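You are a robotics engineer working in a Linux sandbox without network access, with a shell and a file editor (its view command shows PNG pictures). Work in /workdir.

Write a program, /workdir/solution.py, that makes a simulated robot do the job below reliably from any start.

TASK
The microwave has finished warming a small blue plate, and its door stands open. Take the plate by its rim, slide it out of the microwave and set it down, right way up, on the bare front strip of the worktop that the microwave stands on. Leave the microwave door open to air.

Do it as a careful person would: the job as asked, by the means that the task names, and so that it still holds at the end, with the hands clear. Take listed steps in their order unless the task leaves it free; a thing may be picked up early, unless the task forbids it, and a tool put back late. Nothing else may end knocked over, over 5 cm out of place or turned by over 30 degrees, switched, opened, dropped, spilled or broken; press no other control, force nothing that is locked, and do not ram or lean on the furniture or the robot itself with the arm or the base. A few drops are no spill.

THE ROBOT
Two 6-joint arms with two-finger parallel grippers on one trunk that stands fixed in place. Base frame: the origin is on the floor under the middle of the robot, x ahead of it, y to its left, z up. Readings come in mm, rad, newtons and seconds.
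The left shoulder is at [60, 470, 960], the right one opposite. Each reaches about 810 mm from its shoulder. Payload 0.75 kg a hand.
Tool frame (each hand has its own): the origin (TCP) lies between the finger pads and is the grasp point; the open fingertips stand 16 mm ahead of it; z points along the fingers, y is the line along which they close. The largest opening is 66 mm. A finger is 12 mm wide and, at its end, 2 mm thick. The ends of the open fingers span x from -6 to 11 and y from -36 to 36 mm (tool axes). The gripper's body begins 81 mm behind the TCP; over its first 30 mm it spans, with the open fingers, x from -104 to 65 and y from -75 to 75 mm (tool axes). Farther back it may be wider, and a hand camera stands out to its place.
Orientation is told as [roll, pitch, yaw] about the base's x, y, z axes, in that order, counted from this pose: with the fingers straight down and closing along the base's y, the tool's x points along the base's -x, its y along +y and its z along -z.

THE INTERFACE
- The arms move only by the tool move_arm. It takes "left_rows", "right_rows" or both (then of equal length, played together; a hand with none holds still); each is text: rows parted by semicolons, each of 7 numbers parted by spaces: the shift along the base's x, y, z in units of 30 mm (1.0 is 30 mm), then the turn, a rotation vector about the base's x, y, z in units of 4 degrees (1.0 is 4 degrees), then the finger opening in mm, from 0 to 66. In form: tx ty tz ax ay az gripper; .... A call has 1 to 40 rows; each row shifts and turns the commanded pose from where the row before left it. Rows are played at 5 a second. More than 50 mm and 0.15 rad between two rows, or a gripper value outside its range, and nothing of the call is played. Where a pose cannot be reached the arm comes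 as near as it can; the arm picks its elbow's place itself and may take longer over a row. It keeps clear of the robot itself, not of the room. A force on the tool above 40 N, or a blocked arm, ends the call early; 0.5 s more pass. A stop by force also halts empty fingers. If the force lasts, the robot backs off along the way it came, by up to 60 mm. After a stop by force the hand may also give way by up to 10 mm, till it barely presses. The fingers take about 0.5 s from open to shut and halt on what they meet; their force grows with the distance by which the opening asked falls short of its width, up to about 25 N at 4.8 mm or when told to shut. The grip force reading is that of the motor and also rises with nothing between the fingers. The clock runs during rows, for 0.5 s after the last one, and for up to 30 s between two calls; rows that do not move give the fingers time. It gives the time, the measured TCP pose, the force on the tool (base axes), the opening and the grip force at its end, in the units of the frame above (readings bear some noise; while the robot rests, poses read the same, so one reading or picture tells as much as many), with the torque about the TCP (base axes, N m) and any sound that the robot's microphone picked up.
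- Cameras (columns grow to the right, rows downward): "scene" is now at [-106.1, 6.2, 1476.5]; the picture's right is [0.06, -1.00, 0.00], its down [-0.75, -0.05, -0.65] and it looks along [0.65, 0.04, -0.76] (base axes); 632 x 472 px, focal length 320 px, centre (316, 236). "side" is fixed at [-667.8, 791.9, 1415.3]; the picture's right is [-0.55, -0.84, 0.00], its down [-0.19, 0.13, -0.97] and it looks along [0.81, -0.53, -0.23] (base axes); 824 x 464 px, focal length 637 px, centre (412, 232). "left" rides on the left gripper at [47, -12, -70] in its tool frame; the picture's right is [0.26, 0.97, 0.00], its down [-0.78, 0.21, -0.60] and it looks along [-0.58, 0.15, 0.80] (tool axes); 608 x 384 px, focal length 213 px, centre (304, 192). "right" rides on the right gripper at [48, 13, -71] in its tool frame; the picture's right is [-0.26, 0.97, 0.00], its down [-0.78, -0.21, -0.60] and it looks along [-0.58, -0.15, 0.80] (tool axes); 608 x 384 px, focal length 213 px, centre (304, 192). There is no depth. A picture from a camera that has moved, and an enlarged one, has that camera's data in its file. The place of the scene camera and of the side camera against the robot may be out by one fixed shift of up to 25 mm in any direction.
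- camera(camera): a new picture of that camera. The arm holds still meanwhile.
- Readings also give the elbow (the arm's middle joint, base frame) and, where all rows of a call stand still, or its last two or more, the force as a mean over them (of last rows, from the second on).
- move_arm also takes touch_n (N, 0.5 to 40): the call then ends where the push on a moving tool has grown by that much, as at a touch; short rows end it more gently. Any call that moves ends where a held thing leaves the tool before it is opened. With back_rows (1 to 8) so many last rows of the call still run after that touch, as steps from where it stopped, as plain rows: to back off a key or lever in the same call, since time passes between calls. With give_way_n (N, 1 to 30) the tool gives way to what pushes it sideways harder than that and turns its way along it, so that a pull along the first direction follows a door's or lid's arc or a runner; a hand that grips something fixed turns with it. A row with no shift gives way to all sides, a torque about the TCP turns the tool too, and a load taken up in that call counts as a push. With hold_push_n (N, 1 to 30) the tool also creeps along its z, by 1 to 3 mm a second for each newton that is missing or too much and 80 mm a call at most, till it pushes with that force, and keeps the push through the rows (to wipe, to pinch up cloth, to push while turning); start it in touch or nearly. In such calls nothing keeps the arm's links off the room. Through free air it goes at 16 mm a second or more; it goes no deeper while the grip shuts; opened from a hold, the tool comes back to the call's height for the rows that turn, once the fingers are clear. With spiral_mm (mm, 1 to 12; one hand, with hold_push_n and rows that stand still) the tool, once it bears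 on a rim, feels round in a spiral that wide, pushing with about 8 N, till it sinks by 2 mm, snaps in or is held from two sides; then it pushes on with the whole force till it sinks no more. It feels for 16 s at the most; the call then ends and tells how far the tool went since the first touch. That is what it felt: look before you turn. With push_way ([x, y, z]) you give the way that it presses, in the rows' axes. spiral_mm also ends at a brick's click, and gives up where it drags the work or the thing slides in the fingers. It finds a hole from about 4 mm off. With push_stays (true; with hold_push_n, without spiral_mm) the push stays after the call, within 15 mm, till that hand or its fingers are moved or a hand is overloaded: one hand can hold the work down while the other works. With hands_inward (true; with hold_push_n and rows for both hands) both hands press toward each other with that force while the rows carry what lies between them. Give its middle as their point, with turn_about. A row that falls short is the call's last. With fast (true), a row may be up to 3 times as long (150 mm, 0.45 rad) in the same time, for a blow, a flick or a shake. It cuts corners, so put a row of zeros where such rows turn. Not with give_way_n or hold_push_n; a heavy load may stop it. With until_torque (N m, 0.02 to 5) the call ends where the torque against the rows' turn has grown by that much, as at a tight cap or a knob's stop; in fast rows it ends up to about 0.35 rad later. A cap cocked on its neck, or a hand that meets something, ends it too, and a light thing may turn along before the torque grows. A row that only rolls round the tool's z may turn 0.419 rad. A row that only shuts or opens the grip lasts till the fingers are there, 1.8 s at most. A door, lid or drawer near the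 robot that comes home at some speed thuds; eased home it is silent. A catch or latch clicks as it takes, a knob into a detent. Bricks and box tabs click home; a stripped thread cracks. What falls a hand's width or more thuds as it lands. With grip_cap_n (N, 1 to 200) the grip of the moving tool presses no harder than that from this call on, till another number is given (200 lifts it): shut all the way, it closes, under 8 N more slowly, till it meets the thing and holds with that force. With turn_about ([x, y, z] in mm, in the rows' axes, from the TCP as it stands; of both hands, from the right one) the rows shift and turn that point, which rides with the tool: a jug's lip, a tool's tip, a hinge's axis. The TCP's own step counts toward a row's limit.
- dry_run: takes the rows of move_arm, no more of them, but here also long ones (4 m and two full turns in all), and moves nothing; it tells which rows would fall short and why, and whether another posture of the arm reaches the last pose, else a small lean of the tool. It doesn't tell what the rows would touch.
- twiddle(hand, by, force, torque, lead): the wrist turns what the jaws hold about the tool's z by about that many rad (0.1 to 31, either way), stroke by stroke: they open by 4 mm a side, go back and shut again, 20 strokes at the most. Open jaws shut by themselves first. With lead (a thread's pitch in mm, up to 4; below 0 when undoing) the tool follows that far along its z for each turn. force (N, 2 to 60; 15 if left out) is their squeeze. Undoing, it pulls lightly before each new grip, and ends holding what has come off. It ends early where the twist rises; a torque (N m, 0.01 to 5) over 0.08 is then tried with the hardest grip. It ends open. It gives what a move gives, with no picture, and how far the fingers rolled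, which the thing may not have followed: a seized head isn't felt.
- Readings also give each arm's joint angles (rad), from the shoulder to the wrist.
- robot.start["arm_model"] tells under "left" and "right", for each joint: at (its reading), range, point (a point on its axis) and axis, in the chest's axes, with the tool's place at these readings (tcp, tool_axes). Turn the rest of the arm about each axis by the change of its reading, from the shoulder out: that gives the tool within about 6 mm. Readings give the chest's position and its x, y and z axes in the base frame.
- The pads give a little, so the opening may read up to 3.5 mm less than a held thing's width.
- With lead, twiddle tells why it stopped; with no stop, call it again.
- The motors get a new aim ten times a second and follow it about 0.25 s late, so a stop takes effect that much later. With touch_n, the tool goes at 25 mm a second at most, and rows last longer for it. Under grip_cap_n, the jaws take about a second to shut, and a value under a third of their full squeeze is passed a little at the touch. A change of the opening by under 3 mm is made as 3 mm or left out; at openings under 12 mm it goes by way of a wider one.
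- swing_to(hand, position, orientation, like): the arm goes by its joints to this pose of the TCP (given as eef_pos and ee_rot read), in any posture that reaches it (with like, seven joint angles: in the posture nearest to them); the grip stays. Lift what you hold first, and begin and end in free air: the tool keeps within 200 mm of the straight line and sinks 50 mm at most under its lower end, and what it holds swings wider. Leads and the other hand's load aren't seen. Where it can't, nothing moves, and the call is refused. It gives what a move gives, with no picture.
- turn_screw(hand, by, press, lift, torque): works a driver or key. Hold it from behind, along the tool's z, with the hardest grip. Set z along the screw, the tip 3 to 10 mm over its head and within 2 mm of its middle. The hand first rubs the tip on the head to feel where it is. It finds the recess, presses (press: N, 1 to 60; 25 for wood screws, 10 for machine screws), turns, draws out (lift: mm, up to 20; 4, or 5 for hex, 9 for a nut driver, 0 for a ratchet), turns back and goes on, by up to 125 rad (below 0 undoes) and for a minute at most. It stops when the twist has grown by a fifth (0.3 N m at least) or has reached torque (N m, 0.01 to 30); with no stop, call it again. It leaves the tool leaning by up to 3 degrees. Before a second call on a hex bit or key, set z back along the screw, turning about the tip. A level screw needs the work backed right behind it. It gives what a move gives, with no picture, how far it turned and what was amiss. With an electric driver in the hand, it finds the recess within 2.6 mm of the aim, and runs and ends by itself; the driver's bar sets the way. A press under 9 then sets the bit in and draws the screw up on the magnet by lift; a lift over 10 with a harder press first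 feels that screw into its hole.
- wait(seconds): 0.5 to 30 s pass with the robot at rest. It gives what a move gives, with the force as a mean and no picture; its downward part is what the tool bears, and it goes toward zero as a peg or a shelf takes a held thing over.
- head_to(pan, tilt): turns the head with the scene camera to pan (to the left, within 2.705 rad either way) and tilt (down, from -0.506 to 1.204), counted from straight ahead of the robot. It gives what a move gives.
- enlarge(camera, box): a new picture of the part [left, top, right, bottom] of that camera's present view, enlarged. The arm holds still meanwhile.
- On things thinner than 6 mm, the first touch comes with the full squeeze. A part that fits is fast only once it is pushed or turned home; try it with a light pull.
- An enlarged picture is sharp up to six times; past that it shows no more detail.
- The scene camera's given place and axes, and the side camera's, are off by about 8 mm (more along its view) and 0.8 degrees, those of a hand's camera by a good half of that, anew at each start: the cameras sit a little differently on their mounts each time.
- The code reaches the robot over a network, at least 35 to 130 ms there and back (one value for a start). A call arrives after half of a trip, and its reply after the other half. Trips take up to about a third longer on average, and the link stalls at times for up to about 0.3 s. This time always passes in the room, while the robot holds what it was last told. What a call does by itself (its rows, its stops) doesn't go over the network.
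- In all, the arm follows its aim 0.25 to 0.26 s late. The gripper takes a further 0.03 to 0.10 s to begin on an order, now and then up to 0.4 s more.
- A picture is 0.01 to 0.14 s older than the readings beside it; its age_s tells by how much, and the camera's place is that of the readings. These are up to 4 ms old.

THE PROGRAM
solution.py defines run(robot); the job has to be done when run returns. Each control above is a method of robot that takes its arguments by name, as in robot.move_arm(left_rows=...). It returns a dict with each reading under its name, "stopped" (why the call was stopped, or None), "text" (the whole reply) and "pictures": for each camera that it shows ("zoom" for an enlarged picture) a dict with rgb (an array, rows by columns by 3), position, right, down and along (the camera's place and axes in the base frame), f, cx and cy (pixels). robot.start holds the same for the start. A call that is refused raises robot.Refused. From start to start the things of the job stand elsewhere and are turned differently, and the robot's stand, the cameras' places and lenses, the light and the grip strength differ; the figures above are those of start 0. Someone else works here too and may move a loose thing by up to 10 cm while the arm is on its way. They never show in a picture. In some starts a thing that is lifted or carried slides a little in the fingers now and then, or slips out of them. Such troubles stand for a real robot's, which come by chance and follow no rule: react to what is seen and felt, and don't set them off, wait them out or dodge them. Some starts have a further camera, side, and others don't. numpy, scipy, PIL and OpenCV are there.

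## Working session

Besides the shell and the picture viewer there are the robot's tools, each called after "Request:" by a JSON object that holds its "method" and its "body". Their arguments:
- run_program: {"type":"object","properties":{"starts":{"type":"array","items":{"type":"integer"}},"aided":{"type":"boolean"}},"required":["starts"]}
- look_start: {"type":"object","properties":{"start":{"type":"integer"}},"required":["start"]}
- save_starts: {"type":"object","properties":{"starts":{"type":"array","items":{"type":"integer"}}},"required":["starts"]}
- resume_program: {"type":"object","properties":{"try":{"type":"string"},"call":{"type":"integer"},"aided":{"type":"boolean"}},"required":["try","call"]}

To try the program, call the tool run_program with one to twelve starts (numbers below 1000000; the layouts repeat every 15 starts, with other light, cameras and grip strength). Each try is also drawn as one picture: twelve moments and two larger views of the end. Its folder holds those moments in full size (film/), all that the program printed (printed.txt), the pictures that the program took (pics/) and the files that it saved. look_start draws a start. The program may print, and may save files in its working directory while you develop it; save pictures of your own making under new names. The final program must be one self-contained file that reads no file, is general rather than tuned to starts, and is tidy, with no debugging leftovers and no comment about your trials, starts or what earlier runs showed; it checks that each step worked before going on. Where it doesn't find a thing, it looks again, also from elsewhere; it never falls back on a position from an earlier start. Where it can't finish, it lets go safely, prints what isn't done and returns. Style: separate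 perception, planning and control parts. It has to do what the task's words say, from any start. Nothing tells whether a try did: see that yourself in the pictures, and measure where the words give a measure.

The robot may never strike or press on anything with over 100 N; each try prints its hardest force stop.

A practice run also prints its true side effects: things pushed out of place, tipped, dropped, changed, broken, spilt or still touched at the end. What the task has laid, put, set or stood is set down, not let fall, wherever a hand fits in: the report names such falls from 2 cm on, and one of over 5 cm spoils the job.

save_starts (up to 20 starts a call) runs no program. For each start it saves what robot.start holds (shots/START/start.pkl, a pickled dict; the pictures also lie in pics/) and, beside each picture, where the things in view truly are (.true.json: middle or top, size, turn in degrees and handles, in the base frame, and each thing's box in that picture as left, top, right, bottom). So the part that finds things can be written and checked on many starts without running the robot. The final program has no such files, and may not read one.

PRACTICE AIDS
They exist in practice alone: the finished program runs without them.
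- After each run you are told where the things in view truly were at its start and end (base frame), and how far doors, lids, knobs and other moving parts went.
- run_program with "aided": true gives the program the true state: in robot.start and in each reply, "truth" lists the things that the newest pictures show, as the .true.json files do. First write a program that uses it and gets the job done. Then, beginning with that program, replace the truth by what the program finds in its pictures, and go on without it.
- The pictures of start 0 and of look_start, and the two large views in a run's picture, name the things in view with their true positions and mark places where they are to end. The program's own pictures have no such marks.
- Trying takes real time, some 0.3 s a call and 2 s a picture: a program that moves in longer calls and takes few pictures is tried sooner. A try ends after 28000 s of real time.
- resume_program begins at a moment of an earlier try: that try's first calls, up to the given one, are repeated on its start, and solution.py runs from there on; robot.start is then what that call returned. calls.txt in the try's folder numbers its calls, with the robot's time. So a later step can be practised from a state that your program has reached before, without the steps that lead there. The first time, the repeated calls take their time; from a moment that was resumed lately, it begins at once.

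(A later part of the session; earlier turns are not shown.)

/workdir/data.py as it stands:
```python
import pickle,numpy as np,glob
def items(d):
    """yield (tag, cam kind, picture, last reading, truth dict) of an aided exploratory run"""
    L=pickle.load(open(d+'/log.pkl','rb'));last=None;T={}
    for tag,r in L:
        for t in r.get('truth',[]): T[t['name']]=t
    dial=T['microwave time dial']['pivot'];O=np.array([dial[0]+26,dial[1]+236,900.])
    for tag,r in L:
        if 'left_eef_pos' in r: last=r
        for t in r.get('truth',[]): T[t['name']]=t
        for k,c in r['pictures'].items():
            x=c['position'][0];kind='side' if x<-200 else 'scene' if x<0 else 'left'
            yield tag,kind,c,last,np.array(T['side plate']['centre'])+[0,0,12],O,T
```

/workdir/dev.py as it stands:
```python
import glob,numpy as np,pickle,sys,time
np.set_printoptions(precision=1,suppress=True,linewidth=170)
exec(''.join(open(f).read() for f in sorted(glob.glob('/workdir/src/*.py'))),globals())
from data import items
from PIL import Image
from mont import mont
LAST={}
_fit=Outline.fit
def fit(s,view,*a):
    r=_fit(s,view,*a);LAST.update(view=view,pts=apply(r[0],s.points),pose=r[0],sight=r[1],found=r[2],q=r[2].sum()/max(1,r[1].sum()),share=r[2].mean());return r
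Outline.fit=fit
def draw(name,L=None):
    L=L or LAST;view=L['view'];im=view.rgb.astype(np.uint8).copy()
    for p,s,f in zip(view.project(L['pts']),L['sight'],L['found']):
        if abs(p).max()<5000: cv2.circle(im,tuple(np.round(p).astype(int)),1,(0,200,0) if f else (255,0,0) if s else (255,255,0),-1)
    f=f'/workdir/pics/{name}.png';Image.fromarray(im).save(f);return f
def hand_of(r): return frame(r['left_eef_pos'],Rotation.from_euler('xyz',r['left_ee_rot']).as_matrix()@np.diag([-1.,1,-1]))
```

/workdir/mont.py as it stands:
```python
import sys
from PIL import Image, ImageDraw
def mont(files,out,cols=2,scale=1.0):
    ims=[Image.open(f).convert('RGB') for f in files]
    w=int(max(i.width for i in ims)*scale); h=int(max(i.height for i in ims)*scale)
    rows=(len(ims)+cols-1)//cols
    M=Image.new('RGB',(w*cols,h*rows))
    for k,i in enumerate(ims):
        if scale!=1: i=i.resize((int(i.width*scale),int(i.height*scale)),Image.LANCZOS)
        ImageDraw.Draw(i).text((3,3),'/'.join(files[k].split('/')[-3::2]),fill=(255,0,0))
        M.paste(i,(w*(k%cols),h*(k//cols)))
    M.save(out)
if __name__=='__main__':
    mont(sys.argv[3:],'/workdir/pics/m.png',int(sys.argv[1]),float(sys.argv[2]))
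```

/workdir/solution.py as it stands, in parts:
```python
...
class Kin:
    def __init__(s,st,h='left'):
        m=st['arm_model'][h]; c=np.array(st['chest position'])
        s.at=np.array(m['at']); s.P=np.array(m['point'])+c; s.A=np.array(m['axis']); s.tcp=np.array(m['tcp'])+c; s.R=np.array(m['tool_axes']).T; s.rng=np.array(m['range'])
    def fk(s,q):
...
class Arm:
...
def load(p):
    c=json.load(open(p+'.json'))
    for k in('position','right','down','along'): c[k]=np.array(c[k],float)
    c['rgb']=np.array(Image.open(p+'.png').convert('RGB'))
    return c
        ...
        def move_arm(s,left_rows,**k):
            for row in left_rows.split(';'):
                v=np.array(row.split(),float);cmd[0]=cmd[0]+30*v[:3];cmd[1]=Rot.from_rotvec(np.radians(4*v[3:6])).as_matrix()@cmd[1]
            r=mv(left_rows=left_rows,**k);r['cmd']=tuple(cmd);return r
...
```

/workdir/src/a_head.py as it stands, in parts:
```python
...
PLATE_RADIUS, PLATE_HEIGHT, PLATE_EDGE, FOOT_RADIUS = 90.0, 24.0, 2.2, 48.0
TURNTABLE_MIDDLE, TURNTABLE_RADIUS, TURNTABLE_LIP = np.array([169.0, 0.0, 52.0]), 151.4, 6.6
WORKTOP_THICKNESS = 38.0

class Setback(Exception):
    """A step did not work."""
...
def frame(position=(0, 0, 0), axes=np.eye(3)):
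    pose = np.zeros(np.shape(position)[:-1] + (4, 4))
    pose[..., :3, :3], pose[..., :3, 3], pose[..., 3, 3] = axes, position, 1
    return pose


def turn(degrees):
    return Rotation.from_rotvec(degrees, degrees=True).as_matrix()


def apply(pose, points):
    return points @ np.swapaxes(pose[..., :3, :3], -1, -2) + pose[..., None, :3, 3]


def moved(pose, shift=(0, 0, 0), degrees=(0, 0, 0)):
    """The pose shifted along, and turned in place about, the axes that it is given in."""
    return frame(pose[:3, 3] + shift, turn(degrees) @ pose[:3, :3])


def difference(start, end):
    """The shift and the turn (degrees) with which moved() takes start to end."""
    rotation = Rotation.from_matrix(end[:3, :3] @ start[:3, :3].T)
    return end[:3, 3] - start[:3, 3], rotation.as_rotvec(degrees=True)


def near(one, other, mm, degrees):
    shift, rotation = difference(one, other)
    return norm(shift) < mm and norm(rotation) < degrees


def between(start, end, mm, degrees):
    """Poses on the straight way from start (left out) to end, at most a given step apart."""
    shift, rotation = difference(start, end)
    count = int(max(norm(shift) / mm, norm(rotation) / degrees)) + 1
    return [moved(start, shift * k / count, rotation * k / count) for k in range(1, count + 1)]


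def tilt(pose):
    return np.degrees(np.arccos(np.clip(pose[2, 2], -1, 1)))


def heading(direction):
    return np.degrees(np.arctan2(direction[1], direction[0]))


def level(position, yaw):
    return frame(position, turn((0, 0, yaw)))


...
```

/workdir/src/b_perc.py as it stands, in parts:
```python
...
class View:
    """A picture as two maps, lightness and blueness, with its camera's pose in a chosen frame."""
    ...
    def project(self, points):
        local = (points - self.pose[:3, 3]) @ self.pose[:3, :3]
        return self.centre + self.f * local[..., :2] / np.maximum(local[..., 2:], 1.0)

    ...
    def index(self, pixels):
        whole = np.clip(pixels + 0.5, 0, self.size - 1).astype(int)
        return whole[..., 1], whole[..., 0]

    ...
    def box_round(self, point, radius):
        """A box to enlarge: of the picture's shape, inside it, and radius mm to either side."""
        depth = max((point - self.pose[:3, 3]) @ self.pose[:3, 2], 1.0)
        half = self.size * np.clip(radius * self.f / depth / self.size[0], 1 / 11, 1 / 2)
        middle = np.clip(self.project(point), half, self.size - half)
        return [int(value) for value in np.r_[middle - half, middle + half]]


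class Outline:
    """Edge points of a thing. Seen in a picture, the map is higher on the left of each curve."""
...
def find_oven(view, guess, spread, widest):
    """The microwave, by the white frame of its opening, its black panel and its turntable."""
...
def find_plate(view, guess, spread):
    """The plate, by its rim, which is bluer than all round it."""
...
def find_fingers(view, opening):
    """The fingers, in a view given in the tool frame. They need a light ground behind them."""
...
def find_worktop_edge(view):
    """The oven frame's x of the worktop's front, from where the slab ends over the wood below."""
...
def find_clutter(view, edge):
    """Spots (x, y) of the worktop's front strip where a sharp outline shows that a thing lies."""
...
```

```bash
cd /workdir && sed -i 's/^WORKTOP_THICKNESS = 38.0/WORKTOP_THICKNESS = 40.0/' src/a_head.py && cat > src/c_plan.py <<'E'
# ------------------------------------------------------------------------------------- planning

RIM_SLOPE = 19.0
WRIST_UP = np.array([0.0, 0.0, 0.0, 2.2, 1.0, -0.5, 0.6])
Grasp = namedtuple("Grasp", "yaw pitch opening")

# Solids of the microwave as two corners each. The upright ones are padded.
OVEN_BOXES = np.array([[(0, -295, 0), (350, 200, 42)],          # floor
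                       [(0, -295, 268), (350, 200, 300)],       # roof
                       [(335, -295, 0), (350, 200, 300)],       # back wall
                       [(0, -295, 0), (350, -165, 300)],        # right wall
                       [(-50, -295, 0), (0, -176, 300)],        # control panel
                       [(-410, 162, 0), (350, 300, 300)]])      # left wall and open door


class Kinematics:
    """The left arm's model. Joint 2 of its seven is a dummy."""

    def __init__(self, start):
        model, chest = start["arm_model"]["left"], np.array(start["chest position"])
        self.at, self.limits = np.array(model["at"]), np.array(model["range"]).T
        self.points, self.axes = chest + model["point"], np.array(model["axis"])
        self.tool = frame(chest + model["tcp"], Rotation.from_matrix(np.array(model["tool_axes"]).T).as_matrix())
        self.shoulder = self.points[0]

    def chain(self, joints):
        links = [np.eye(4)]
        for point, axes in zip(self.points, turn(self.axes * np.degrees(joints - self.at)[:, None])):
            links.append(links[-1] @ frame(point - axes @ point, axes))
        return np.array(links[1:])

    def pose(self, joints):
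        return self.chain(joints)[-1] @ self.tool

    def solve(self, target, joints):
        """The joints that come nearest to the target, starting from the given ones."""
        for _ in range(60):
            links = self.chain(joints)
            tool = links[-1] @ self.tool
            shift, rotation = difference(tool, target)
            error = np.r_[shift / 200, np.radians(rotation)]
            if norm(error) < 2e-4:
                break
            axes = (links[:, :3, :3] @ self.axes[..., None])[..., 0]
            levers = tool[:3, 3] - apply(links, self.points[:, None])[:, 0]
            slope = np.c_[np.cross(axes, levers) / 200, axes].T
            step = slope.T @ np.linalg.solve(slope @ slope.T + 1e-3 * np.eye(6), error)
            joints = np.clip(joints + step * min(1, 0.3 / abs(step).max()), *self.limits)
        return joints

    def at_ease(self, target):
        """Whether the target is reached off the limits, wrist bent up and clear of the shoulder."""
        joints = self.solve(target, WRIST_UP)
        room = np.minimum(joints - self.limits[0], self.limits[1] - joints)
        wrist = apply(self.chain(joints)[5], self.points[5:6])[0]
        return (near(self.pose(joints), target, 1, 0.5) and np.delete(room, 2).min() > 0.08
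                and joints[5] < -0.17 and joints[4] > -0.5 and norm((wrist - self.shoulder)[:2]) > 150)


def hand_pose(position, yaw, pitch):
    """The fingers point along yaw, dip by pitch (degrees) and close in an upright plane."""
    ahead = np.array([[0, 0, 1], [-1, 0, 0], [0, -1, 0]])
    return frame(position, turn((0, 0, yaw)) @ turn((0, pitch, 0)) @ ahead)


HOLD = hand_pose((-80, 0, -6), 0, RIM_SLOPE)    # the shut hand in the plate frame


def grasp_pose(plate, grasp, back=0.0, up=0.0):
    """The open hand with its lower fingertip in the gap under the rim, or so far short of that."""
    tip = level(plate[:3, 3], grasp.yaw) @ hand_pose((-66 - back, 0, up - 16.5), 0, grasp.pitch)
    lean = frame(plate[:3, 3], plate[:3, :3]) @ frame(-plate[:3, 3])
    return lean @ tip @ frame((0, -grasp.opening / 2, -16))


def hand_hull(opening):
    """Points on the gripper behind its fingers: rail, knuckles, cameras and wrist."""
    knuckle = opening / 2 + 32
    parts = [((-22, -75, -111), (22, 75, -81)), ((-35, -knuckle, -81), (20, knuckle, -62)),
             ((-104, -30, -130), (65, 20, -60)), ((-45, -45, -240), (45, 45, -111))]
    steps = np.mgrid[0:1:2j, 0:1:13j, 0:1:4j].reshape(3, -1).T
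    return np.concatenate([low + steps * np.subtract(high, low) for low, high in parts])


class Planner:
    """Chooses poses in the oven frame."""

    def __init__(self, kinematics, oven, worktop_edge, clutter):
        self.kinematics, self.oven, self.edge, self.clutter = kinematics, oven, worktop_edge, clutter
        self.shoulder = apply(inv(oven), kinematics.shoulder[None])[0]
        self.boxes = np.r_[OVEN_BOXES, [[(worktop_edge, -1500, -900), (400, 1500, 0)]]]

    def clearance(self, points):
        """The least distance of the points from the microwave, its turntable and the worktop."""
        gaps = np.maximum(self.boxes[:, None, 0] - points, points - self.boxes[:, None, 1])
        offset = points - TURNTABLE_MIDDLE
        disc = np.c_[norm(offset[:, :2], axis=1) - TURNTABLE_RADIUS, offset[:, 2] - TURNTABLE_LIP, -points[:, 2]]
        gaps = np.r_[gaps.reshape(-1, 3), disc]
        return (norm(np.maximum(gaps, 0), axis=1) + np.minimum(gaps.max(1), 0)).min()

    def in_reach(self, *hands):
        return all(self.kinematics.at_ease(self.oven @ hand) for hand in hands)

    def easy_yaw(self, point):
        """A hand turned a little out of the arm's plane keeps the wrist from straightening."""
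        return heading(point - self.shoulder) + 13

    def before_opening(self, plate):
        """A pose in free air from which the hand camera sees the plate."""
        x = max(min(plate[0, 3] - 150, -90), self.shoulder[0] + 340)
        return hand_pose((x, -25, 150), self.easy_yaw(np.array([x, -25, 150])) - 4, 12)

    def grasp(self, plate):
        """The flattest grasp with room for the gripper. A steeper one opens wider, so that the
        lower finger tips the plate to the same slope as it shuts."""
        easy, choices = self.easy_yaw(plate[:3, 3]), []
        for pitch, opening in ((26, 40), (28, 50), (30, 60), (33, 64)):
            for yaw in easy + np.arange(-21, 34, 3):
                grasp = Grasp(yaw, pitch, opening)
                room = self.clearance(apply(grasp_pose(plate, grasp), hand_hull(opening)))
                if room > 5:
                    choices.append((pitch + 0.5 * abs(yaw - easy) - 2 * min(room, 10), grasp))
        for _, grasp in sorted(choices):
            if self.in_reach(grasp_pose(plate, grasp), grasp_pose(plate, grasp, 50, 12)):
                return grasp
        raise Setback("the rim of the plate is out of reach")

    def held(self, x, y, yaw, lowest):
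        """The lowest level pose of the held plate over a spot at which the gripper is clear."""
        for z in lowest + np.arange(0, 80, 3):
            plate = level((x, y, z), yaw)
            if self.clearance(apply(plate @ HOLD, hand_hull(5))) > 9:
                return plate
        raise Setback("there is no room to carry the plate")

    def on_strip(self, plate, margin=0.0):
        x, y = plate[:2, 3]
        return (self.edge + PLATE_RADIUS + margin < x < 3 - PLATE_RADIUS - margin
                and not (norm(self.clutter - (x, y), axis=1) < PLATE_RADIUS + margin).any())

    def place(self, plate):
        """Where the held plate is to stand: on the bare strip, near and with little turning."""
        x = -PLATE_RADIUS - 18
        y_now, yaw_now = np.clip(plate[1, 3], -45, 25), heading(plate[:3, 0])
        choices = sorted((abs(y - y_now) + 3 * abs(yaw - yaw_now), y, yaw)
                         for y in range(-70, 51, 10) for yaw in range(-20, 41, 3))
        for _, y, yaw in choices:
            spot = level((x, y, PLATE_HEIGHT), yaw)
            hand = spot @ HOLD
            if (self.on_strip(spot, 12) and self.clearance(apply(hand, hand_hull(5))) > 9
                    and self.in_reach(hand, moved(hand, (0, 0, 75)), *retreat(hand))):
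                return spot
        raise Setback("no bare spot of the worktop is in reach")

    def way_out(self, plate, spot):
        """Poses of the plate from just over where it lies to just over the spot."""
        inside = plate[0, 3] > -PLATE_RADIUS
        height = PLATE_HEIGHT + 12 + (TURNTABLE_MIDDLE[2] + TURNTABLE_LIP if inside else 0)
        start = level(plate[:3, 3], heading(plate[:3, 0]))
        return [self.held(*pose[:2, 3], heading(pose[:3, 0]), height)
                for pose in [start] + between(start, spot, 75, 10)]


def retreat(hand):
    """Off the rim along the fingers, then up."""
    off = hand @ frame((0, 0, -40))
    return off, moved(off, (0, 0, 70))


E
cat > src/d_ctrl.py <<'E'
# -------------------------------------------------------------------------------------- control

class Arm:
    """Moves the left arm to poses as its readings tell them."""

    # Friction holds a joint until its aim leads it by this much.
    DEAD_BAND = np.radians([0.12, 0.95, 0.0, 0.4, 0.0, 0.0, 0.0])

    def __init__(self, robot):
        self.robot, self.reading = robot, robot.start
        self.kinematics = Kinematics(robot.start)
        self.asked_opening = 0 if self.holds_rim() else min(self.opening, 66)
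        self.lead = np.zeros(7)

    @property
    def pose(self):
        axes = Rotation.from_euler("xyz", self.reading["left_ee_rot"]).as_matrix() @ np.diag([-1, 1, -1])
        return frame(self.reading["left_eef_pos"], axes)

    @property
    def joints(self):
        return self.kinematics.solve(self.pose, np.array(self.reading["left_joint angles"]))

    @property
    def opening(self):
        return self.reading["left_opening"]

    def holds_rim(self):
        return 1.2 < self.opening < 14 and self.reading["left_finger_force"] > 8

    def follow(self, poses, openings=None):
        """One row for each pose, with the aim of each joint set ahead by its dead band."""
        openings = np.broadcast_to(self.asked_opening if openings is None else openings, len(poses))
        joints, rows = self.joints, []

        def aim(pose):
            return self.kinematics.pose(joints + self.lead) @ inv(self.kinematics.pose(joints)) @ pose

        last = aim(self.pose)
        for pose, opening in zip(poses, openings):
            before, joints = joints, self.kinematics.solve(pose, joints)
            self.lead = np.clip(self.lead + 10 * (joints - before), -self.DEAD_BAND, self.DEAD_BAND)
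            for target in between(last, aim(pose), 45, 8):
                shift, rotation = difference(last, target)
                rows.append(" ".join(f"{value:.4f}" for value in (*shift / 30, *rotation / 4, opening)))
                last = target
        self.asked_opening = openings[-1]
        for first in range(0, len(rows), 40):
            self.accept(self.robot.move_arm(left_rows=";".join(rows[first:first + 40])))

    def accept(self, reading):
        self.reading = reading
        if reading["stopped"]:
            self.lead = np.zeros(7)
            raise Setback(f"the arm was stopped: {reading['stopped']}")

    def go(self, target, step=20.0, within=2.0, opening=None):
        """Straight to the target, step mm a row, and again while the soft joints leave it short."""
        for _ in range(4):
            self.follow(between(self.pose, target, step, step / 4), opening)
            if near(self.pose, target, within, within / 2):
                return
            if not near(self.pose, target, 30, 8):
                break
        if not near(self.pose, target, within + 5, within / 2 + 2):
            raise Setback("the arm did not get to its aim")

    def bend(self, joints, opening=None):
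        start = self.joints
        count = int(abs(joints - start).max() / 0.09) + 1
        self.follow([self.kinematics.pose(q) for q in np.linspace(start, joints, count + 1)[1:]], opening)

    def swing(self, target, like):
        """By the joints, for a way on which the wrist bends over to its other side."""
        angles = Rotation.from_matrix(target[:3, :3] @ np.diag([-1, 1, -1])).as_euler("xyz")
        before = self.joints
        self.accept(self.robot.swing_to(hand="left", position=target[:3, 3].tolist(),
                                        orientation=angles.tolist(), like=like.tolist()))
        self.lead = np.sign(self.joints - before) * self.DEAD_BAND
        if not near(self.pose, target, 30, 8):
            raise Setback("the arm did not get to its aim")

    def grip(self, *openings):
        self.follow([self.pose] * len(openings), openings)


class Job:
    """Runs the steps. Poses are in the oven frame."""

    RAISED = np.array([0.3, -0.25, 0.0, 1.25, 0.0, 1.55, 1.57])

    def __init__(self, robot):
        self.robot, self.arm = robot, Arm(robot)
        self.planner = self.plate = self.fingers = None
        self.scene_to_oven = self.overview = None
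        self.misreading = (np.zeros(3), np.zeros(3))

    # Where the hand is: its reading, less the error that the cameras last showed.

    def as_read(self, hand):
        return moved(self.planner.oven @ hand, *self.misreading)

    def hand(self):
        return inv(self.planner.oven) @ moved(self.arm.pose, *np.negative(self.misreading))

    def hand_is_at(self, hand):
        self.misreading = difference(self.planner.oven @ hand, self.arm.pose)

    def go(self, hand, **how):
        self.arm.go(self.as_read(hand), **how)

    # Looking.

    def close_view(self, point, radius):
        reply = self.robot.enlarge(camera="scene", box=self.overview.box_round(np.array(point), radius))
        return View(reply["pictures"]["zoom"], self.scene_to_oven)

    def raise_arm(self):
        """Up and out of the head camera's way; it turns sideways only once it is high."""
        upright = self.RAISED.copy()
        upright[[0, 6]] = self.arm.joints[[0, 6]]
        self.arm.bend(upright, 40)
        self.arm.bend(self.RAISED)

    def survey(self):
        for pan, head_tilt in ((0.5, 0.65), (0.75, 0.6), (0.25, 0.7), (0.55, 0.45), (0.0, 0.6), (1.0, 0.7)):
            self.robot.head_to(pan=pan, tilt=head_tilt)
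            picture = self.robot.camera(camera="scene")["pictures"]["scene"]
            self.overview, self.scene_to_oven = View(picture), np.eye(4)
            ahead = frame((self.overview.pose @ frame((0, 0, 950)))[:3, 3])
            oven = find_oven(self.overview, ahead, (120, 180, 50, 0.5, 0.5, 5), 7)
            if oven is not None:
                view = self.close_view((oven @ frame((0, -60, 150)))[:3, 3], 340)
                oven = find_oven(view, oven, (20, 20, 20, 1, 1, 2), 8)
            if oven is None:
                continue
            self.overview, self.scene_to_oven = View(picture, inv(oven)), inv(oven)
            strip = self.close_view((-150, -50, 0), 340)
            edge = find_worktop_edge(strip)
            if edge is not None:
                self.planner = Planner(self.arm.kinematics, level(oven[:3, 3], heading(oven[:3, 0])),
                                       edge, find_clutter(strip, edge))
                return
        raise Setback("the open microwave and its worktop were not found")

    def locate_plate(self):
        """Finds the loose plate: where it was last, on the turntable, on the worktop or between."""
        places = [(frame(TURNTABLE_MIDDLE + (0, 0, PLATE_HEIGHT)), (35, 40, 1.5, 0.5, 0.5), 170),
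                  (frame((-110, 0, PLATE_HEIGHT)), (45, 90, 2, 0.7, 0.7), 270),
                  (frame((20, 0, 60)), (60, 50, 15, 8, 12), 240)]
        if self.plate is not None:
            places.sort(key=lambda place: abs(place[0][0, 3] - self.plate[0, 3]))
        for guess, spread, radius in places + places[:1]:
            plate = find_plate(self.close_view(guess[:3, 3], radius), guess, spread)
            if plate is not None:
                self.plate = plate
                return
        raise Setback("the head camera did not find the plate")

    def locate_hand(self):
        """Ties the hand to the plate by the hand camera, whose own place the fingers tell."""
        picture = self.robot.camera(camera="left")["pictures"]["left"]
        to_tool, hand = inv(self.arm.pose), self.hand()
        fingers = find_fingers(View(picture, to_tool), self.arm.opening)
        if fingers is not None:
            self.fingers = fingers
        if self.fingers is not None:
            to_tool = inv(self.fingers) @ to_tool
        seen = find_plate(View(picture, hand @ to_tool), self.plate, (25, 25, 18, 3, 3))
        if seen is not None:
            self.hand_is_at(self.plate @ inv(seen) @ hand)
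        return seen is not None

    def locate_held_plate(self):
        """Ties the hand to the plate in it. That also takes up any sliding in the fingers."""
        if not self.arm.holds_rim():
            raise Setback("the plate left the fingers")
        self.plate = self.hand() @ inv(HOLD)
        seen = find_plate(self.close_view(self.plate[:3, 3], 140), self.plate, (8, 8, 5, 3, 3))
        if seen is not None:
            self.plate = seen
            self.hand_is_at(seen @ HOLD)
        return seen is not None

    # Acting.

    def come_down(self):
        front = self.as_read(self.planner.before_opening(self.plate))
        joints = self.arm.kinematics.solve(front, WRIST_UP)
        self.arm.bend(np.r_[joints[0], self.RAISED[1:]])
        self.arm.swing(front, joints)

    def approach(self):
        """Comes up to the rim, until a new look shows the plate still where the hand aimed."""
        self.locate_hand()
        grasp = self.planner.grasp(self.plate)
        back, up = 75, 30
        for _ in range(8):
            self.go(grasp_pose(self.plate, grasp, back, up), step=15, opening=grasp.opening)
            before = self.plate
            self.locate_plate()
            if not near(before, self.plate, 5, 3):
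                grasp = self.planner.grasp(self.plate)
            if not self.locate_hand() or self.fingers is None:
                back, up = (55, 25) if back != 55 else (45, 45)
            elif near(self.hand(), grasp_pose(self.plate, grasp, 42, 8), 7, 3):
                return grasp
            else:
                back, up = 42, 8
        raise Setback("the hand could not be lined up with the rim")

    def pick(self):
        grasp = self.approach()
        target = grasp_pose(self.plate, grasp)
        self.go(grasp_pose(self.plate, grasp, 18, 3), step=8, within=2.5, opening=grasp.opening)
        self.go(target, step=6, within=2.0)
        misreading = self.misreading
        if self.locate_hand() and not near(self.hand(), target, 9, 4):
            self.misreading = misreading
            raise Setback("the plate moved away from the fingers")
        self.arm.grip(*np.arange(grasp.opening - 6, 12, -6), 0, 0, 0)
        if not self.arm.holds_rim():
            raise Setback("the fingers missed the rim")

    def carry(self, plate, step):
        """Brings the held plate to a pose and corrects that by sight."""
        for _ in range(3):
            self.go(plate @ HOLD, step=step, within=3.0)
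            if not self.locate_held_plate() or near(self.plate, plate, 6, 2.5):
                return

    def touch_down(self, spot):
        """Lowers the plate in small steps until the worktop keeps the hand from following."""
        self.carry(moved(spot, (0, 0, 12)), step=10)
        start, lag = self.arm.pose[2, 3], 0.0
        while lag < 4:
            before = self.arm.pose
            if before[2, 3] < start - 30:
                raise Setback("the worktop was not felt under the plate")
            self.arm.follow([moved(before, (0, 0, -3))])
            lag = max(0.0, lag + self.arm.pose[2, 3] - before[2, 3] + 2.4)

    def let_go(self):
        """Opens just enough to free the rim, and draws off."""
        if self.arm.opening < 15:
            self.arm.grip(16, 16, 16)
        off, up = retreat(self.hand())
        self.go(off, step=8, within=12)
        self.go(up, within=20, opening=self.arm.asked_opening)

    def plate_is_placed(self):
        self.locate_plate()
        return self.planner.on_strip(self.plate) and abs(self.plate[2, 3] - PLATE_HEIGHT) < 8 and tilt(self.plate) < 5

    def do(self):
        self.raise_arm()
        self.survey()
        self.locate_plate()
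        self.come_down()
        self.pick()
        self.plate = self.hand() @ inv(HOLD)
        spot = self.planner.place(self.plate)
        for k, plate in enumerate(self.planner.way_out(self.plate, spot)):
            self.carry(plate, step=12 if k else 6)
        self.touch_down(spot)
        self.let_go()
        print(self.plate_is_placed())


def run(robot):
    Job(robot).do()
E
cat > wrap.py <<'E'


# ---- development wrapper
import pickle as _pk, traceback as _tb, time as _time
np.set_printoptions(precision=1,suppress=True,linewidth=200)
_LOG=[];_TXT=[];_JOB=[]
def _say(*a): _TXT.append(' '.join(str(x) for x in a))
def _ypr(H): return np.r_[H[:3,3],heading(H[:3,2]),-np.degrees(np.arcsin(H[2,2])),np.degrees(np.arcsin(H[2,0]))]
def _pl(P): return np.r_[P[:3,3],np.degrees(P[:2,2])]
class _W:
    def __init__(s,r):
        s.r=r;s.start=r.start;s.Refused=r.Refused;_LOG.append(('start',r.start));s.O=None;s.tr(r.start)
    def tr(s,r):
        for t in r.get('truth',[]):
            if t['name']=='left worktop': s.O=np.array([t['top'][0]+80,t['top'][1]+988,900.])
        for t in r.get('truth',[]):
            if t['name']=='side plate' and s.O is not None: return 'TRUE %s %s'%(np.array(t['centre'])+[0,0,12]-s.O,t.get('tilt'))
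        return ''
    def __getattr__(s,n):
        def f(**k):
            r=getattr(s.r,n)(**k);_LOG.append((n,r))
            if 'left_eef_pos' in r:
                H=frame(r['left_eef_pos'],Rotation.from_euler('xyz',r['left_ee_rot']).as_matrix()@np.diag([-1,1,-1]))
                j=_JOB[0] if _JOB else None
                if j and j.planner: H=inv(j.planner.oven)@moved(H,*np.negative(j.misreading))
                extra=[l for l in r['text'].split('\n') if not l.startswith(('left_','right_','chest','head','clock','left joints allow','truth'))]
                _say(len(_LOG)-1,n[:4],k.get('left_rows','').count(';')+1,_ypr(H),'F',np.round(r['left_ft_force']).astype(int),'g',r['left_opening'],round(r['left_finger_force']),'q',np.round(r['left_joint angles'][4:6],2).tolist(),r['stopped'] or '',' '.join(extra)[:200],s.tr(r))
            else: s.t=s.tr(r)
            return r
        return f
_fit=Outline.fit
def _fit2(s,view,*a):
    r=_fit(s,view,*a);_fit2.q='q %.2f/%.2f'%(r[2].sum()/max(1,r[1].sum()),r[2].mean());_LOG[-1][1].setdefault('fits',[]).append((view.pose,a[1],a[2],r[0],view.project(apply(r[0],s.points)),r[1],r[2]));return r
Outline.fit=_fit2
def _hook(cls,n,after):
    o=getattr(cls,n)
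    def f(s,*a,**k):
        if after is None: _say('>>',n)
        try: r=o(s,*a,**k)
        except Setback as e: _say('!!',n,e);raise
        if after: _say('  ',len(_LOG)-1,n,*after(s,r))
        return r
    setattr(cls,n,f)
_hook(Job,'__init__',lambda s,r:[_JOB.insert(0,s)])
_hook(Job,'survey',lambda s,r:[s.planner.oven[:3,3],round(s.planner.edge),len(s.planner.clutter),s.planner.clutter[abs(s.planner.clutter[:,1]+10)<150][::20].tolist()])
_hook(Job,'locate_plate',lambda s,r:[_pl(s.plate),_fit2.q,s.robot.t])
_hook(Job,'locate_held_plate',lambda s,r:[r,_pl(s.plate),_fit2.q,'mis',np.r_[s.misreading],s.robot.t])
_hook(Job,'locate_hand',lambda s,r:[r,_ypr(s.hand()),_fit2.q,'mis',np.r_[s.misreading],'fing',None if s.fingers is None else s.fingers[:3,3],s.robot.t])
_hook(Planner,'grasp',lambda s,r:[np.array(r)])
_hook(Planner,'place',lambda s,r:[r[:3,3],round(heading(r[:3,0]))])
for _n in ('touch_down','let_go'): _hook(Job,_n,None)
_run=run
def run(robot):
    t=_time.process_time()
    try: _run(_W(robot))
    except Exception: _say(_tb.format_exc());print(_tb.format_exc()[-300:])
    finally:
        _say('cpu',round(_time.process_time()-t,1));_pk.dump(_LOG,open('log.pkl','wb'));open('trace.txt','w').write('\n'.join(_TXT)+'\n')
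E
cat > mk.sh <<'E'
#!/bin/sh
cd /workdir; cat src/*.py "$@" > solution.py; python3 -c "import solution"
E
chmod +x mk.sh; ./mk.sh wrap.py
cat > t.py <<'E'
from dev import *
def ypr(H): return np.r_[H[:3,3],heading(H[:3,2]),-np.degrees(np.arcsin(H[2,2]))]
for s in (0,1,2,3,4,5,6,7,8,9,11,12,13,14):
    st=pickle.load(open(f'shots/{s}/start.pkl','rb'));K=Kinematics(st);q=np.array(st['left_joint angles'])
    up=Job.RAISED.copy();up[[0,6]]=q[[0,6]]
    print(s,np.round(q,2).tolist(),*[K.pose(x)[:3,3].astype(int) for x in np.linspace(q,up,4)],st['right_eef_pos'])
print(ypr(K.pose(Job.RAISED)))
for O in ((510,487),(510,387),(510,337),(560,438),(560,337),(610,488),(610,337)):
    P=Planner(K,frame((*O,900)),-230,np.zeros((0,2)))
    f=P.before_opening(frame((160,0,76)));j=K.solve(P.oven@f,WRIST_UP);a=np.r_[j[0],Job.RAISED[1:]]
    hull=np.r_[hand_hull(40),[[0,23,16],[0,-23,16]]]
    print(O,np.round(j,2).tolist(),[int(P.clearance(apply(inv(P.oven)@K.pose(x),hull))) for x in np.r_[np.linspace(Job.RAISED,a,4),np.linspace(a,j,10)]])
    for pl in ((160,0),(173,36),(170,-45),(165,65),(190,0),(205,0),(200,-40),(-100,0),(-130,-60),(-95,50)):
        t=time.time();X=frame((*pl,76 if pl[0]>0 else 24))
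        try:
            g=P.grasp(X);h=grasp_pose(X,g);print('    ',pl,np.array(g),round(P.clearance(apply(h,hand_hull(g.opening)))),end=' ');sp=P.place(h@inv(HOLD))
            print(sp[:2,3],round(heading(sp[:3,0])),[int(w[2,3]) for w in P.way_out(h@inv(HOLD),sp)],round(time.time()-t,1))
        except Setback as e: print('    ',pl,e,round(time.time()-t,1))
E
python3 t.py
```

```text
0 [-0.69, -0.13, 0.0, 1.17, -0.0, 2.12, -0.69] [ 271  643 1217] [ 292  660 1224] [ 311  676 1239] [ 328  689 1261] [308.0, -175.4, 1127.1]
1 [1.07, 0.5, 0.0, 0.62, 0.0, 2.04, 1.07] [ 283   64 1126] [ 268   90 1181] [ 249  124 1227] [ 227  165 1261] [265.4, -117.9, 1126.2]
2 [-0.64, -0.13, 0.0, 1.16, 0.0, 2.13, -0.64] [ 278  633 1219] [ 300  649 1226] [ 320  664 1240] [ 338  677 1261] [265.7, -116.2, 1126.6]
3 [-0.68, -0.13, 0.0, 1.15, 0.0, 2.14, -0.68] [ 272  642 1220] [ 293  658 1226] [ 312  674 1240] [ 329  688 1261] [256.3, -136.4, 1127.1]
4 [-0.68, -0.13, 0.0, 1.16, 0.0, 2.13, -0.68] [ 272  641 1221] [ 293  658 1227] [ 313  674 1240] [ 330  688 1261] [300.0, -470.2, 1157.7]
5 [1.06, 0.47, 0.0, 0.68, 0.0, 2.01, 1.06] [ 281   69 1125] [ 267   94 1179] [ 249  127 1225] [ 228  166 1261] [263.4, -121.7, 1127.1]
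6 [-0.29, -0.31, 0.0, 1.64, 0.04, 1.78, -0.57] [ 315  538 1135] [ 346  550 1172] [ 372  560 1214] [ 393  569 1261] [299.6, -188.2, 1152.2]
7 [-0.74, -0.18, 0.0, 1.31, 0.0, 2.04, -0.74] [ 259  654 1194] [ 280  673 1209] [ 299  690 1232] [ 315  705 1261] [264.5, -118.1, 1126.7]
8 [1.04, 0.23, 0.0, 1.04, 0.0, 1.88, 1.04] [ 266  114 1126] [ 259  127 1172] [ 248  145 1217] [ 234  169 1261] [258.9, -130.8, 1127.2]
9 [-0.52, -0.04, 0.0, 1.27, 0.03, 1.82, -0.77] [ 366  639 1164] [ 367  642 1194] [ 365  643 1226] [ 361  643 1261] [258.0, -131.0, 1147.5]
11 [1.07, 0.5, 0.0, 0.62, 0.0, 2.04, 1.07] [ 284   64 1126] [ 269   90 1181] [ 250  125 1227] [ 228  165 1261] [302.3, -185.9, 1154.2]
12 [0.0, -0.34, 0.0, 1.59, 0.0, 1.9, 0.0] [ 300  468 1157] [ 339  468 1185] [ 376  468 1220] [ 407  469 1261] [312.2, -279.8, 1157.8]
13 [-0.35, -0.31, 0.0, 1.49, 0.2, 1.53, -0.9] [ 378  544 1198] [ 382  560 1218] [ 385  575 1239] [ 385  590 1261] [289.7, -202.1, 1126.9]
14 [-0.68, -0.13, 0.0, 1.16, -0.0, 2.13, -0.68] [ 271  641 1219] [ 292  658 1226] [ 312  674 1240] [ 329  688 1261] [261.4, -125.7, 1126.8]
[ 391.9  367.3 1261.6  -17.1   56.1]
(510, 487) [0.2, -0.47, 0.0, 2.61, 0.78, -0.48, 0.92] [88, 93, 100, 102, 102, 73, 47, 29, 23, 18, 29, 53, 84, 91]
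     (160, 0) [14.6 26.  40. ] 11 [-108.  -50.] 22 [103, 94, 94, 94, 94] 0.2
     (173, 36) [17.9 28.  50. ] 9 [-108.  -50.] 22 [118, 94, 94, 94, 94, 94] 0.2
     (170, -45) [13.4 26.  40. ] 11 [-108.  -50.] 22 [103, 94, 94, 94, 94] 0.1
     (165, 65) [20.6 28.  50. ] 9 [-108.  -50.] 22 [118, 94, 94, 94, 94, 94] 0.2
     (190, 0) [14.5 30.  60. ] 11 [-108.  -50.] 22 [118, 94, 94, 94, 94, 94] 0.2
     (205, 0) [14.5 30.  60. ] 10 [-108.  -50.] 22 [118, 94, 94, 94, 94, 94] 0.2
     (200, -40) [11. 30. 60.] 10 [-108.  -50.] 22 [118, 94, 94, 94, 94, 94] 0.1
     (-100, 0) [30.8 26.  40. ] 11 [-108.  -50.] 22 [57, 36] 0.1
     (-130, -60) [20.4 26.  40. ] 36 [-108.  -50.] 22 [36, 36] 0.1
     (-95, 50) [35.7 30.  60. ] 17 [-108.  -50.] 22 [94, 94, 94] 0.2
(510, 387) [0.46, -0.41, 0.0, 2.57, 0.73, -0.48, 0.97] [109, 115, 121, 128, 128, 89, 57, 34, 24, 27, 42, 69, 91, 66]
     (160, 0) [ 5.3 26.  40. ] 11 [-108.    0.] 13 [94, 94, 94, 94, 94] 0.1
     (173, 36) [ 8.7 28.  50. ] 9 [-108.   20.] 16 [106, 94, 94, 94, 94] 0.1
     (170, -45) [ 1.3 28.  50. ] 9 [-108.  -50.] 4 [103, 94, 94, 94, 94] 0.0
     (165, 65) [11.3 28.  50. ] 9 [-108.   20.] 16 [103, 94, 94, 94, 94] 0.1
     (190, 0) [ 5.6 30.  60. ] 11 [-108.    0.] 13 [118, 94, 94, 94, 94, 94] 0.1
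     (205, 0) [ 5.8 30.  60. ] 10 [-108.    0.] 13 [118, 94, 94, 94, 94, 94] 0.1
     (200, -40) [ 2.3 30.  60. ] 10 [-108.  -40.] 7 [118, 94, 94, 94, 94, 94] 0.1
     (-100, 0) [11.7 26.  40. ] 18 [-108.    0.] 13 [36, 36] 0.1
     (-130, -60) [ 3.9 26.  40. ] 49 [-108.  -50.] 4 [36, 36] 0.1
     (-95, 50) [19.7 26.  40. ] 13 [-108.   20.] 19 [94, 94] 0.1
(510, 337) [0.56, -0.34, 0.0, 2.52, 0.69, -0.49, 1.01] [101, 110, 124, 141, 141, 109, 77, 54, 42, 38, 48, 70, 80, 53]
     (160, 0) [ 0.7 26.  40. ] 11 [-108.    0.] 4 [94, 94, 94, 94, 94] 0.0
     (173, 36) [ 4.2 28.  50. ] 9 [-108.   20.] 7 [103, 94, 94, 94, 94] 0.0
     (170, -45) [-3. 28. 50.] 9 [-108.  -50.] -2 [103, 94, 94, 94, 94] 0.0
     (165, 65) [ 9.7 28.  50. ] 9 [-108.   20.] 10 [103, 94, 94, 94, 94] 0.0
     (190, 0) [ 1.3 30.  60. ] 11 [-108.    0.] 4 [118, 94, 94, 94, 94, 94] 0.0
     (205, 0) [ 1.5 30.  60. ] 10 [-108.    0.] 4 [118, 94, 94, 94, 94, 94] 0.0
     (200, -40) [-1.9 30.  60. ] 10 [-108.  -40.] -2 [118, 94, 94, 94, 94, 94] 0.0
     (-100, 0) [ 4.2 26.  40. ] 22 [-108.    0.] 4 [36, 36] 0.1
     (-130, -60) [-6.1 26.  40. ] 47 [-108.  -50.] -5 [36, 36] 0.1
     (-95, 50) [11.9 26.  40. ] 15 [-108.   20.] 13 [94, 94] 0.0
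(560, 438) [0.27, -0.27, 0.0, 2.45, 0.65, -0.49, 1.04] [146, 148, 149, 149, 149, 109, 75, 53, 44, 47, 51, 68, 92, 84]
     (160, 0) [10.2 26.  40. ] 11 [-108.    0.] 16 [100, 94, 94, 94, 94] 0.1
     (173, 36) [13.3 28.  50. ] 9 [-108.   20.] 19 [115, 94, 94, 94, 94] 0.1
     (170, -45) [ 6.5 28.  50. ] 10 [-108.  -40.] 10 [103, 94, 94, 94, 94] 0.1
     (165, 65) [15.8 28.  50. ] 9 [-108.   20.] 19 [106, 94, 94, 94, 94] 0.0
     (190, 0) [10.4 30.  60. ] 11 [-108.    0.] 16 [118, 94, 94, 94, 94, 94] 0.1
     (205, 0) [10.4 30.  60. ] 10 [-108.    0.] 16 [118, 94, 94, 94, 94, 94] 0.1
     (200, -40) [ 7.1 30.  60. ] 10 [-108.  -40.] 10 [118, 94, 94, 94, 94, 94] 0.1
     (-100, 0) [14.4 26.  40. ] 17 [-108.    0.] 16 [36, 36] 0.0
     (-130, -60) [ 8. 26. 40.] 47 [-108.  -50.] 10 [36, 36] 0.1
     (-95, 50) [21.6 26.  40. ] 13 [-108.   20.] 22 [94, 94] 0.0
(560, 337) [0.49, -0.18, 0.0, 2.37, 0.62, -0.48, 1.06] [101, 107, 115, 126, 126, 125, 108, 81, 65, 58, 64, 82, 79, 57]
     (160, 0) [ 1.6 26.  40. ] 11 [-108.    0.] 1 [94, 94, 94, 94, 94] 0.0
     (173, 36) [ 4.8 28.  50. ] 9 [-108.   20.] 4 [103, 94, 94, 94, 94] 0.0
     (170, -45) [-1.9 28.  50. ] 9 [-108.  -50.] -2 [103, 94, 94, 94, 94] 0.0
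     (165, 65) [10.2 28.  50. ] 9 [-108.   20.] 10 [103, 94, 94, 94, 94] 0.0
     (190, 0) [ 2.1 30.  60. ] 11 [-108.    0.] 1 [118, 94, 94, 94, 94, 94] 0.0
     (205, 0) [ 2.3 30.  60. ] 10 [-108.    0.] 1 [118, 94, 94, 94, 94, 94] 0.0
     (200, -40) [-0.9 30.  60. ] 10 [-108.  -40.] -2 [118, 94, 94, 94, 94, 94] 0.0
     (-100, 0) [-2.4 26.  40. ] 23 [-108.    0.] 1 [36, 36] 0.0
     (-130, -60) [-11.5  26.   40. ] 42 [-108.  -50.] -11 [36, 36] 0.0
     (-95, 50) [ 7.4 26.  40. ] 17 [-108.   20.] 7 [94, 94] 0.0
(610, 488) [0.13, -0.12, 0.0, 2.3, 0.61, -0.47, 1.07] [160, 163, 166, 152, 152, 134, 98, 73, 62, 54, 55, 70, 93, 91]
     (160, 0) [14.5 26.  40. ] 11 [-108.    0.] 13 [103, 94, 94, 94, 94] 0.0
     (173, 36) [17.3 28.  50. ] 9 [-108.   20.] 16 [118, 94, 94, 94, 94] 0.0
     (170, -45) [13.9 26.  40. ] 11 [-108.  -40.] 13 [103, 94, 94, 94, 94] 0.0
     (165, 65) [19.6 28.  50. ] 9 [-108.   20.] 19 [118, 94, 94, 94, 94] 0.0
     (190, 0) [14.4 30.  60. ] 11 [-108.    0.] 13 [118, 94, 94, 94, 94, 94] 0.0
     (205, 0) [14.4 30.  60. ] 10 [-108.    0.] 13 [118, 94, 94, 94, 94, 94] 0.0
     (200, -40) [11.3 30.  60. ] 10 [-108.  -40.] 10 [118, 94, 94, 94, 94, 94] 0.0
     (-100, 0) [15.3 26.  40. ] 16 [-108.    0.] 16 [36, 36] 0.0
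     (-130, -60) [10.3 26.  40. ] 45 [-108.  -50.] 10 [36, 36] 0.0
     (-95, 50) [21.5 26.  40. ] 13 [-108.   20.] 22 [94, 94] 0.0
(610, 337) [0.43, -0.04, 0.0, 2.21, 0.6, -0.46, 1.07] [101, 105, 110, 116, 116, 111, 114, 108, 89, 77, 78, 87, 79, 61]
     (160, 0) [ 2.4 26.  40. ] 11 [-108.    0.] 1 [94, 94, 94, 94, 94] 0.0
     (173, 36) [ 5.4 28.  50. ] 9 [-108.   20.] 4 [103, 94, 94, 94, 94] 0.0
     (170, -45) [-0.9 28.  50. ] 9 [-108.  -50.] -2 [103, 94, 94, 94, 94] 0.0
     (165, 65) [10.6 28.  50. ] 9 [-108.   20.] 10 [103, 94, 94, 94, 94] 0.0
     (190, 0) [ 2.8 30.  60. ] 11 [-108.    0.] 4 [118, 94, 94, 94, 94, 94] 0.0
     (205, 0) [ 3. 30. 60.] 10 [-108.    0.] 4 [118, 94, 94, 94, 94, 94] 0.0
     (200, -40) [ 0. 30. 60.] 10 [-108.  -40.] 1 [118, 94, 94, 94, 94, 94] 0.0
     (-100, 0) [-3.5 26.  40. ] 22 [-108.    0.] -2 [36, 36] 0.0
     (-130, -60) [-11.7  26.   40. ] 42 [-108.  -50.] -11 [36, 36] 0.0
     (-95, 50) [ 2.7 26.  40. ] 13 [-108.   20.] 4 [94, 94] 0.0
```

```bash
cd /workdir && python3 - <<'E'
s=open('src/c_plan.py').read()
a=s.index("    def before_opening");b=s.index("    def grasp(self")
s=s[:a]+'''    def way_down(self, plate):
        """Two poses in free air before the opening; from the lower the hand camera sees the plate."""
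        x = max(min(plate[0, 3] - 150, -110), self.shoulder[0] + 330)
        yaw = heading((x, -30) - self.shoulder[:2])
        return hand_pose((x - 20, -30, 260), yaw, 30), hand_pose((x, -30, 150), yaw + 6, 15)

'''+s[b:]
s=s.replace("inside = plate[0, 3] > -PLATE_RADIUS","inside = plate[0, 3] > 10 - PLATE_RADIUS")
open('src/c_plan.py','w').write(s)
s=open('src/d_ctrl.py').read()
a=s.index("        front = self.as_read(");b=s.index("    def approach")
s=s[:a]+'''        high, low = (self.as_read(pose) for pose in self.planner.way_down(self.plate))
        self.arm.go(high, step=25, within=20)
        self.arm.swing(low, self.arm.kinematics.solve(low, WRIST_UP))

'''+s[b:]
s=s.replace("[0.3, -0.25, 0.0, 1.25, 0.0, 1.55, 1.57]","[-0.15, -0.55, 0.0, 1.28, 0.0, 1.92, 1.57]")
s=s.replace("""        self.plate = self.hand() @ inv(HOLD)
        spot =""","""        self.locate_held_plate()
        spot =""")
open('src/d_ctrl.py','w').write(s)
E
cat > t.py <<'E'
from dev import *
def ypr(H): return np.r_[H[:3,3],heading(H[:3,2]),-np.degrees(np.arcsin(H[2,2]))]
for s in (0,1,6,7,9,12,13):
    st=pickle.load(open(f'shots/{s}/start.pkl','rb'));K=Kinematics(st);q=np.array(st['left_joint angles'])
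    up=Job.RAISED.copy();up[[0,6]]=q[[0,6]]
    print(s,*[K.pose(x)[:3,3].astype(int) for x in np.linspace(q,up,5)])
print(ypr(K.pose(Job.RAISED)))
for O in ((510,487),(510,387),(510,337),(560,438),(560,337),(610,488),(610,337)):
    P=Planner(K,frame((*O,900)),-230,np.zeros((0,2)))
    h,f=P.way_down(frame((160,0,76)));j=K.solve(P.oven@f,WRIST_UP);a=K.solve(P.oven@h,Job.RAISED)
    hull=np.r_[hand_hull(40),[[0,23,16],[0,-23,16]]]
    print(O,np.round(a,2).tolist(),np.round(j,2).tolist(),min(int(P.clearance(apply(inv(P.oven)@x,hull))) for x in between(K.pose(Job.RAISED),P.oven@h,20,5)+[K.pose(x) for x in np.linspace(a,j,10)]))
E
python3 t.py; ./mk.sh wrap.py
```

```text
0 [ 271  643 1217] [ 256  631 1238] [ 241  618 1258] [ 224  604 1277] [ 205  589 1294]
1 [ 283   64 1126] [ 255  113 1195] [ 223  173 1248] [ 187  238 1281] [ 150  305 1294]
6 [ 315  538 1135] [ 305  537 1177] [ 289  534 1219] [ 268  530 1258] [ 240  523 1294]
7 [ 259  654 1194] [ 247  642 1221] [ 233  629 1246] [ 216  614 1271] [ 198  597 1294]
9 [ 366  639 1164] [ 335  623 1205] [ 301  605 1240] [ 263  585 1270] [ 223  564 1294]
12 [ 300  468 1157] [ 294  468 1192] [ 283  469 1227] [ 268  469 1261] [ 248  469 1294]
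13 [ 378  544 1198] [ 347  544 1226] [ 313  542 1251] [ 276  539 1274] [ 236  535 1294]
[ 246.1  498.4 1294.4    8.7   61.8]
(510, 487) [0.04, -0.71, 0.0, 2.17, -0.01, 0.64, 1.58] [0.17, -0.58, 0.0, 2.64, 0.81, -0.32, 0.85] 79
(510, 387) [0.36, -0.64, 0.0, 2.13, -0.06, 0.61, 1.64] [0.44, -0.5, 0.0, 2.6, 0.72, -0.33, 0.94] 40
(510, 337) [0.49, -0.58, 0.0, 2.09, -0.07, 0.58, 1.65] [0.56, -0.43, 0.0, 2.54, 0.65, -0.34, 1.01] 26
(560, 438) [0.17, -0.52, 0.0, 2.06, -0.02, 0.56, 1.6] [0.26, -0.36, 0.0, 2.49, 0.6, -0.35, 1.06] 60
(560, 337) [0.43, -0.42, 0.0, 1.99, -0.06, 0.53, 1.63] [0.48, -0.26, 0.0, 2.41, 0.55, -0.36, 1.1] 28
(610, 488) [0.03, -0.37, 0.0, 1.94, -0.0, 0.52, 1.57] [0.11, -0.2, 0.0, 2.35, 0.53, -0.36, 1.12] 80
(610, 337) [0.38, -0.27, 0.0, 1.86, -0.04, 0.51, 1.62] [0.43, -0.11, 0.0, 2.25, 0.52, -0.35, 1.13] 28
```

```bash
cd /workdir && python3 - <<'E'
s=open('src/d_ctrl.py').read()
s=s.replace("""        self.arm.go(high, step=25, within=20)
        self.arm.swing(low, self.arm.kinematics.solve(low, WRIST_UP))
""","""        joints = self.arm.kinematics.solve(low, WRIST_UP)
        self.arm.bend(np.r_[joints[0], self.RAISED[1:]])
        self.arm.go(high, step=25, within=20)
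        self.arm.swing(low, joints)
""")
open('src/d_ctrl.py','w').write(s)
E
./mk.sh wrap.py
```

```text
(no output)
```

Request:
{"method": "run_program", "body": {"starts": [2], "aided": true}}

```text
start 2: the program ran to its end; ended at 51 s after 50 calls; force stops 0; side effects: none; picture: runs/013_start2/film.png
truly, at the start (base frame, mm): side plate middle [719.0, 424.0, 964.0], turned 76.0 degrees; left worktop top [480.0, -550.0, 900.0], turned -90.0 degrees; microwave door middle [348.0, 651.0, 1051.0], turned to 100.0 degrees (shut 0.0, open 100.0); soda maker head middle [449.0, -257.0, 1221.0], slid to 0.9 (shut 0.0, open 78.0); soda bottle middle [440.0, -257.0, 1010.0], turned -90.0 degrees; slice of bread middle [459.0, -52.0, 921.0]; bread board middle [460.0, -52.0, 907.0], turned -90.0 degrees; soda maker middle [490.0, -257.0, 1085.0], turned -90.0 degrees; soda maker gas button middle [552.0, -257.0, 1273.0], slid to -0.0 (shut 0.0, open 3.0); sponge middle [450.0, 750.0, 916.0]; milk jug middle [470.0, -420.0, 950.0], turned -90.0 degrees; toaster browning dial middle [622.0, -87.0, 938.0], turned to 100.0 degrees (shut 0.0, open 250.0); microwave time dial middle [523.0, 201.0, 1057.0], turned to 0.0 degrees (shut 0.0, open 330.0); toaster cancel button middle [625.0, -27.0, 938.0], slid to -0.0 (shut 0.0, open 2.0); microwave start button middle [532.0, 179.0, 949.0], slid to -0.0 (shut 0.0, open 2.0)
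truly, at the end (base frame, mm): side plate middle [460.0, 433.0, 912.0], turned 82.0 degrees; left worktop top [480.0, -550.0, 900.0], turned -90.0 degrees; microwave door middle [348.0, 651.0, 1051.0], turned to 100.0 degrees (shut 0.0, open 100.0); soda maker head middle [449.0, -257.0, 1221.0], slid to 0.9 (shut 0.0, open 78.0); soda bottle middle [440.0, -257.0, 1010.0], turned -90.0 degrees; microwave stop button middle [532.0, 223.0, 949.0], slid to -0.0 (shut 0.0, open 2.0); microwave time dial middle [523.0, 201.0, 1057.0], turned to 0.0 degrees (shut 0.0, open 330.0); slice of bread middle [459.0, -52.0, 921.0]; microwave start button middle [532.0, 179.0, 949.0], slid to -0.0 (shut 0.0, open 2.0); bread board middle [460.0, -52.0, 907.0], turned -90.0 degrees; soda maker middle [490.0, -257.0, 1085.0], turned -90.0 degrees; china cupboard drawer middle [560.0, 317.0, 761.0], slid to 0.0 (shut 0.0, open 414.0); soda maker gas button middle [552.0, -257.0, 1273.0], slid to -0.0 (shut 0.0, open 3.0); sponge middle [450.0, 750.0, 916.0]; microwave turntable middle [729.0, 437.0, 948.0], turned to -0.0 degrees (shut 0.0, open 90.0); milk jug middle [470.0, -420.0, 950.0], turned -90.0 degrees
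truly, parts that move: microwave door turns from 0 (shut) to 100 (open) degrees: 100 at the start, 100 to 100 on the way, 100 at the end; soda maker head slides from 0 (shut) to 78 (open) mm: 0.9 at the start, 0.9 to 0.9 on the way, 0.9 at the end; soda maker gas button slides from 0 (shut) to 3 (open) mm: -0 at the start, -0 to -0 on the way, -0 at the end; toaster browning dial turns from 0 (shut) to 250 (open) degrees: 100 at the start, 100 to 100 on the way, 100 at the end; microwave time dial turns from 0 (shut) to 330 (open) degrees: 0 at the start, 0 to 0 on the way, 0 at the end; toaster cancel button slides from 0 (shut) to 2 (open) mm: -0 at the start, -0 to -0 on the way, -0 at the end; microwave start button slides from 0 (shut) to 2 (open) mm: -0 at the start, -0 to -0 on the way, -0 at the end; microwave stop button slides from 0 (shut) to 2 (open) mm: -0 at the start, -0 to -0 on the way, -0 at the end
True
```

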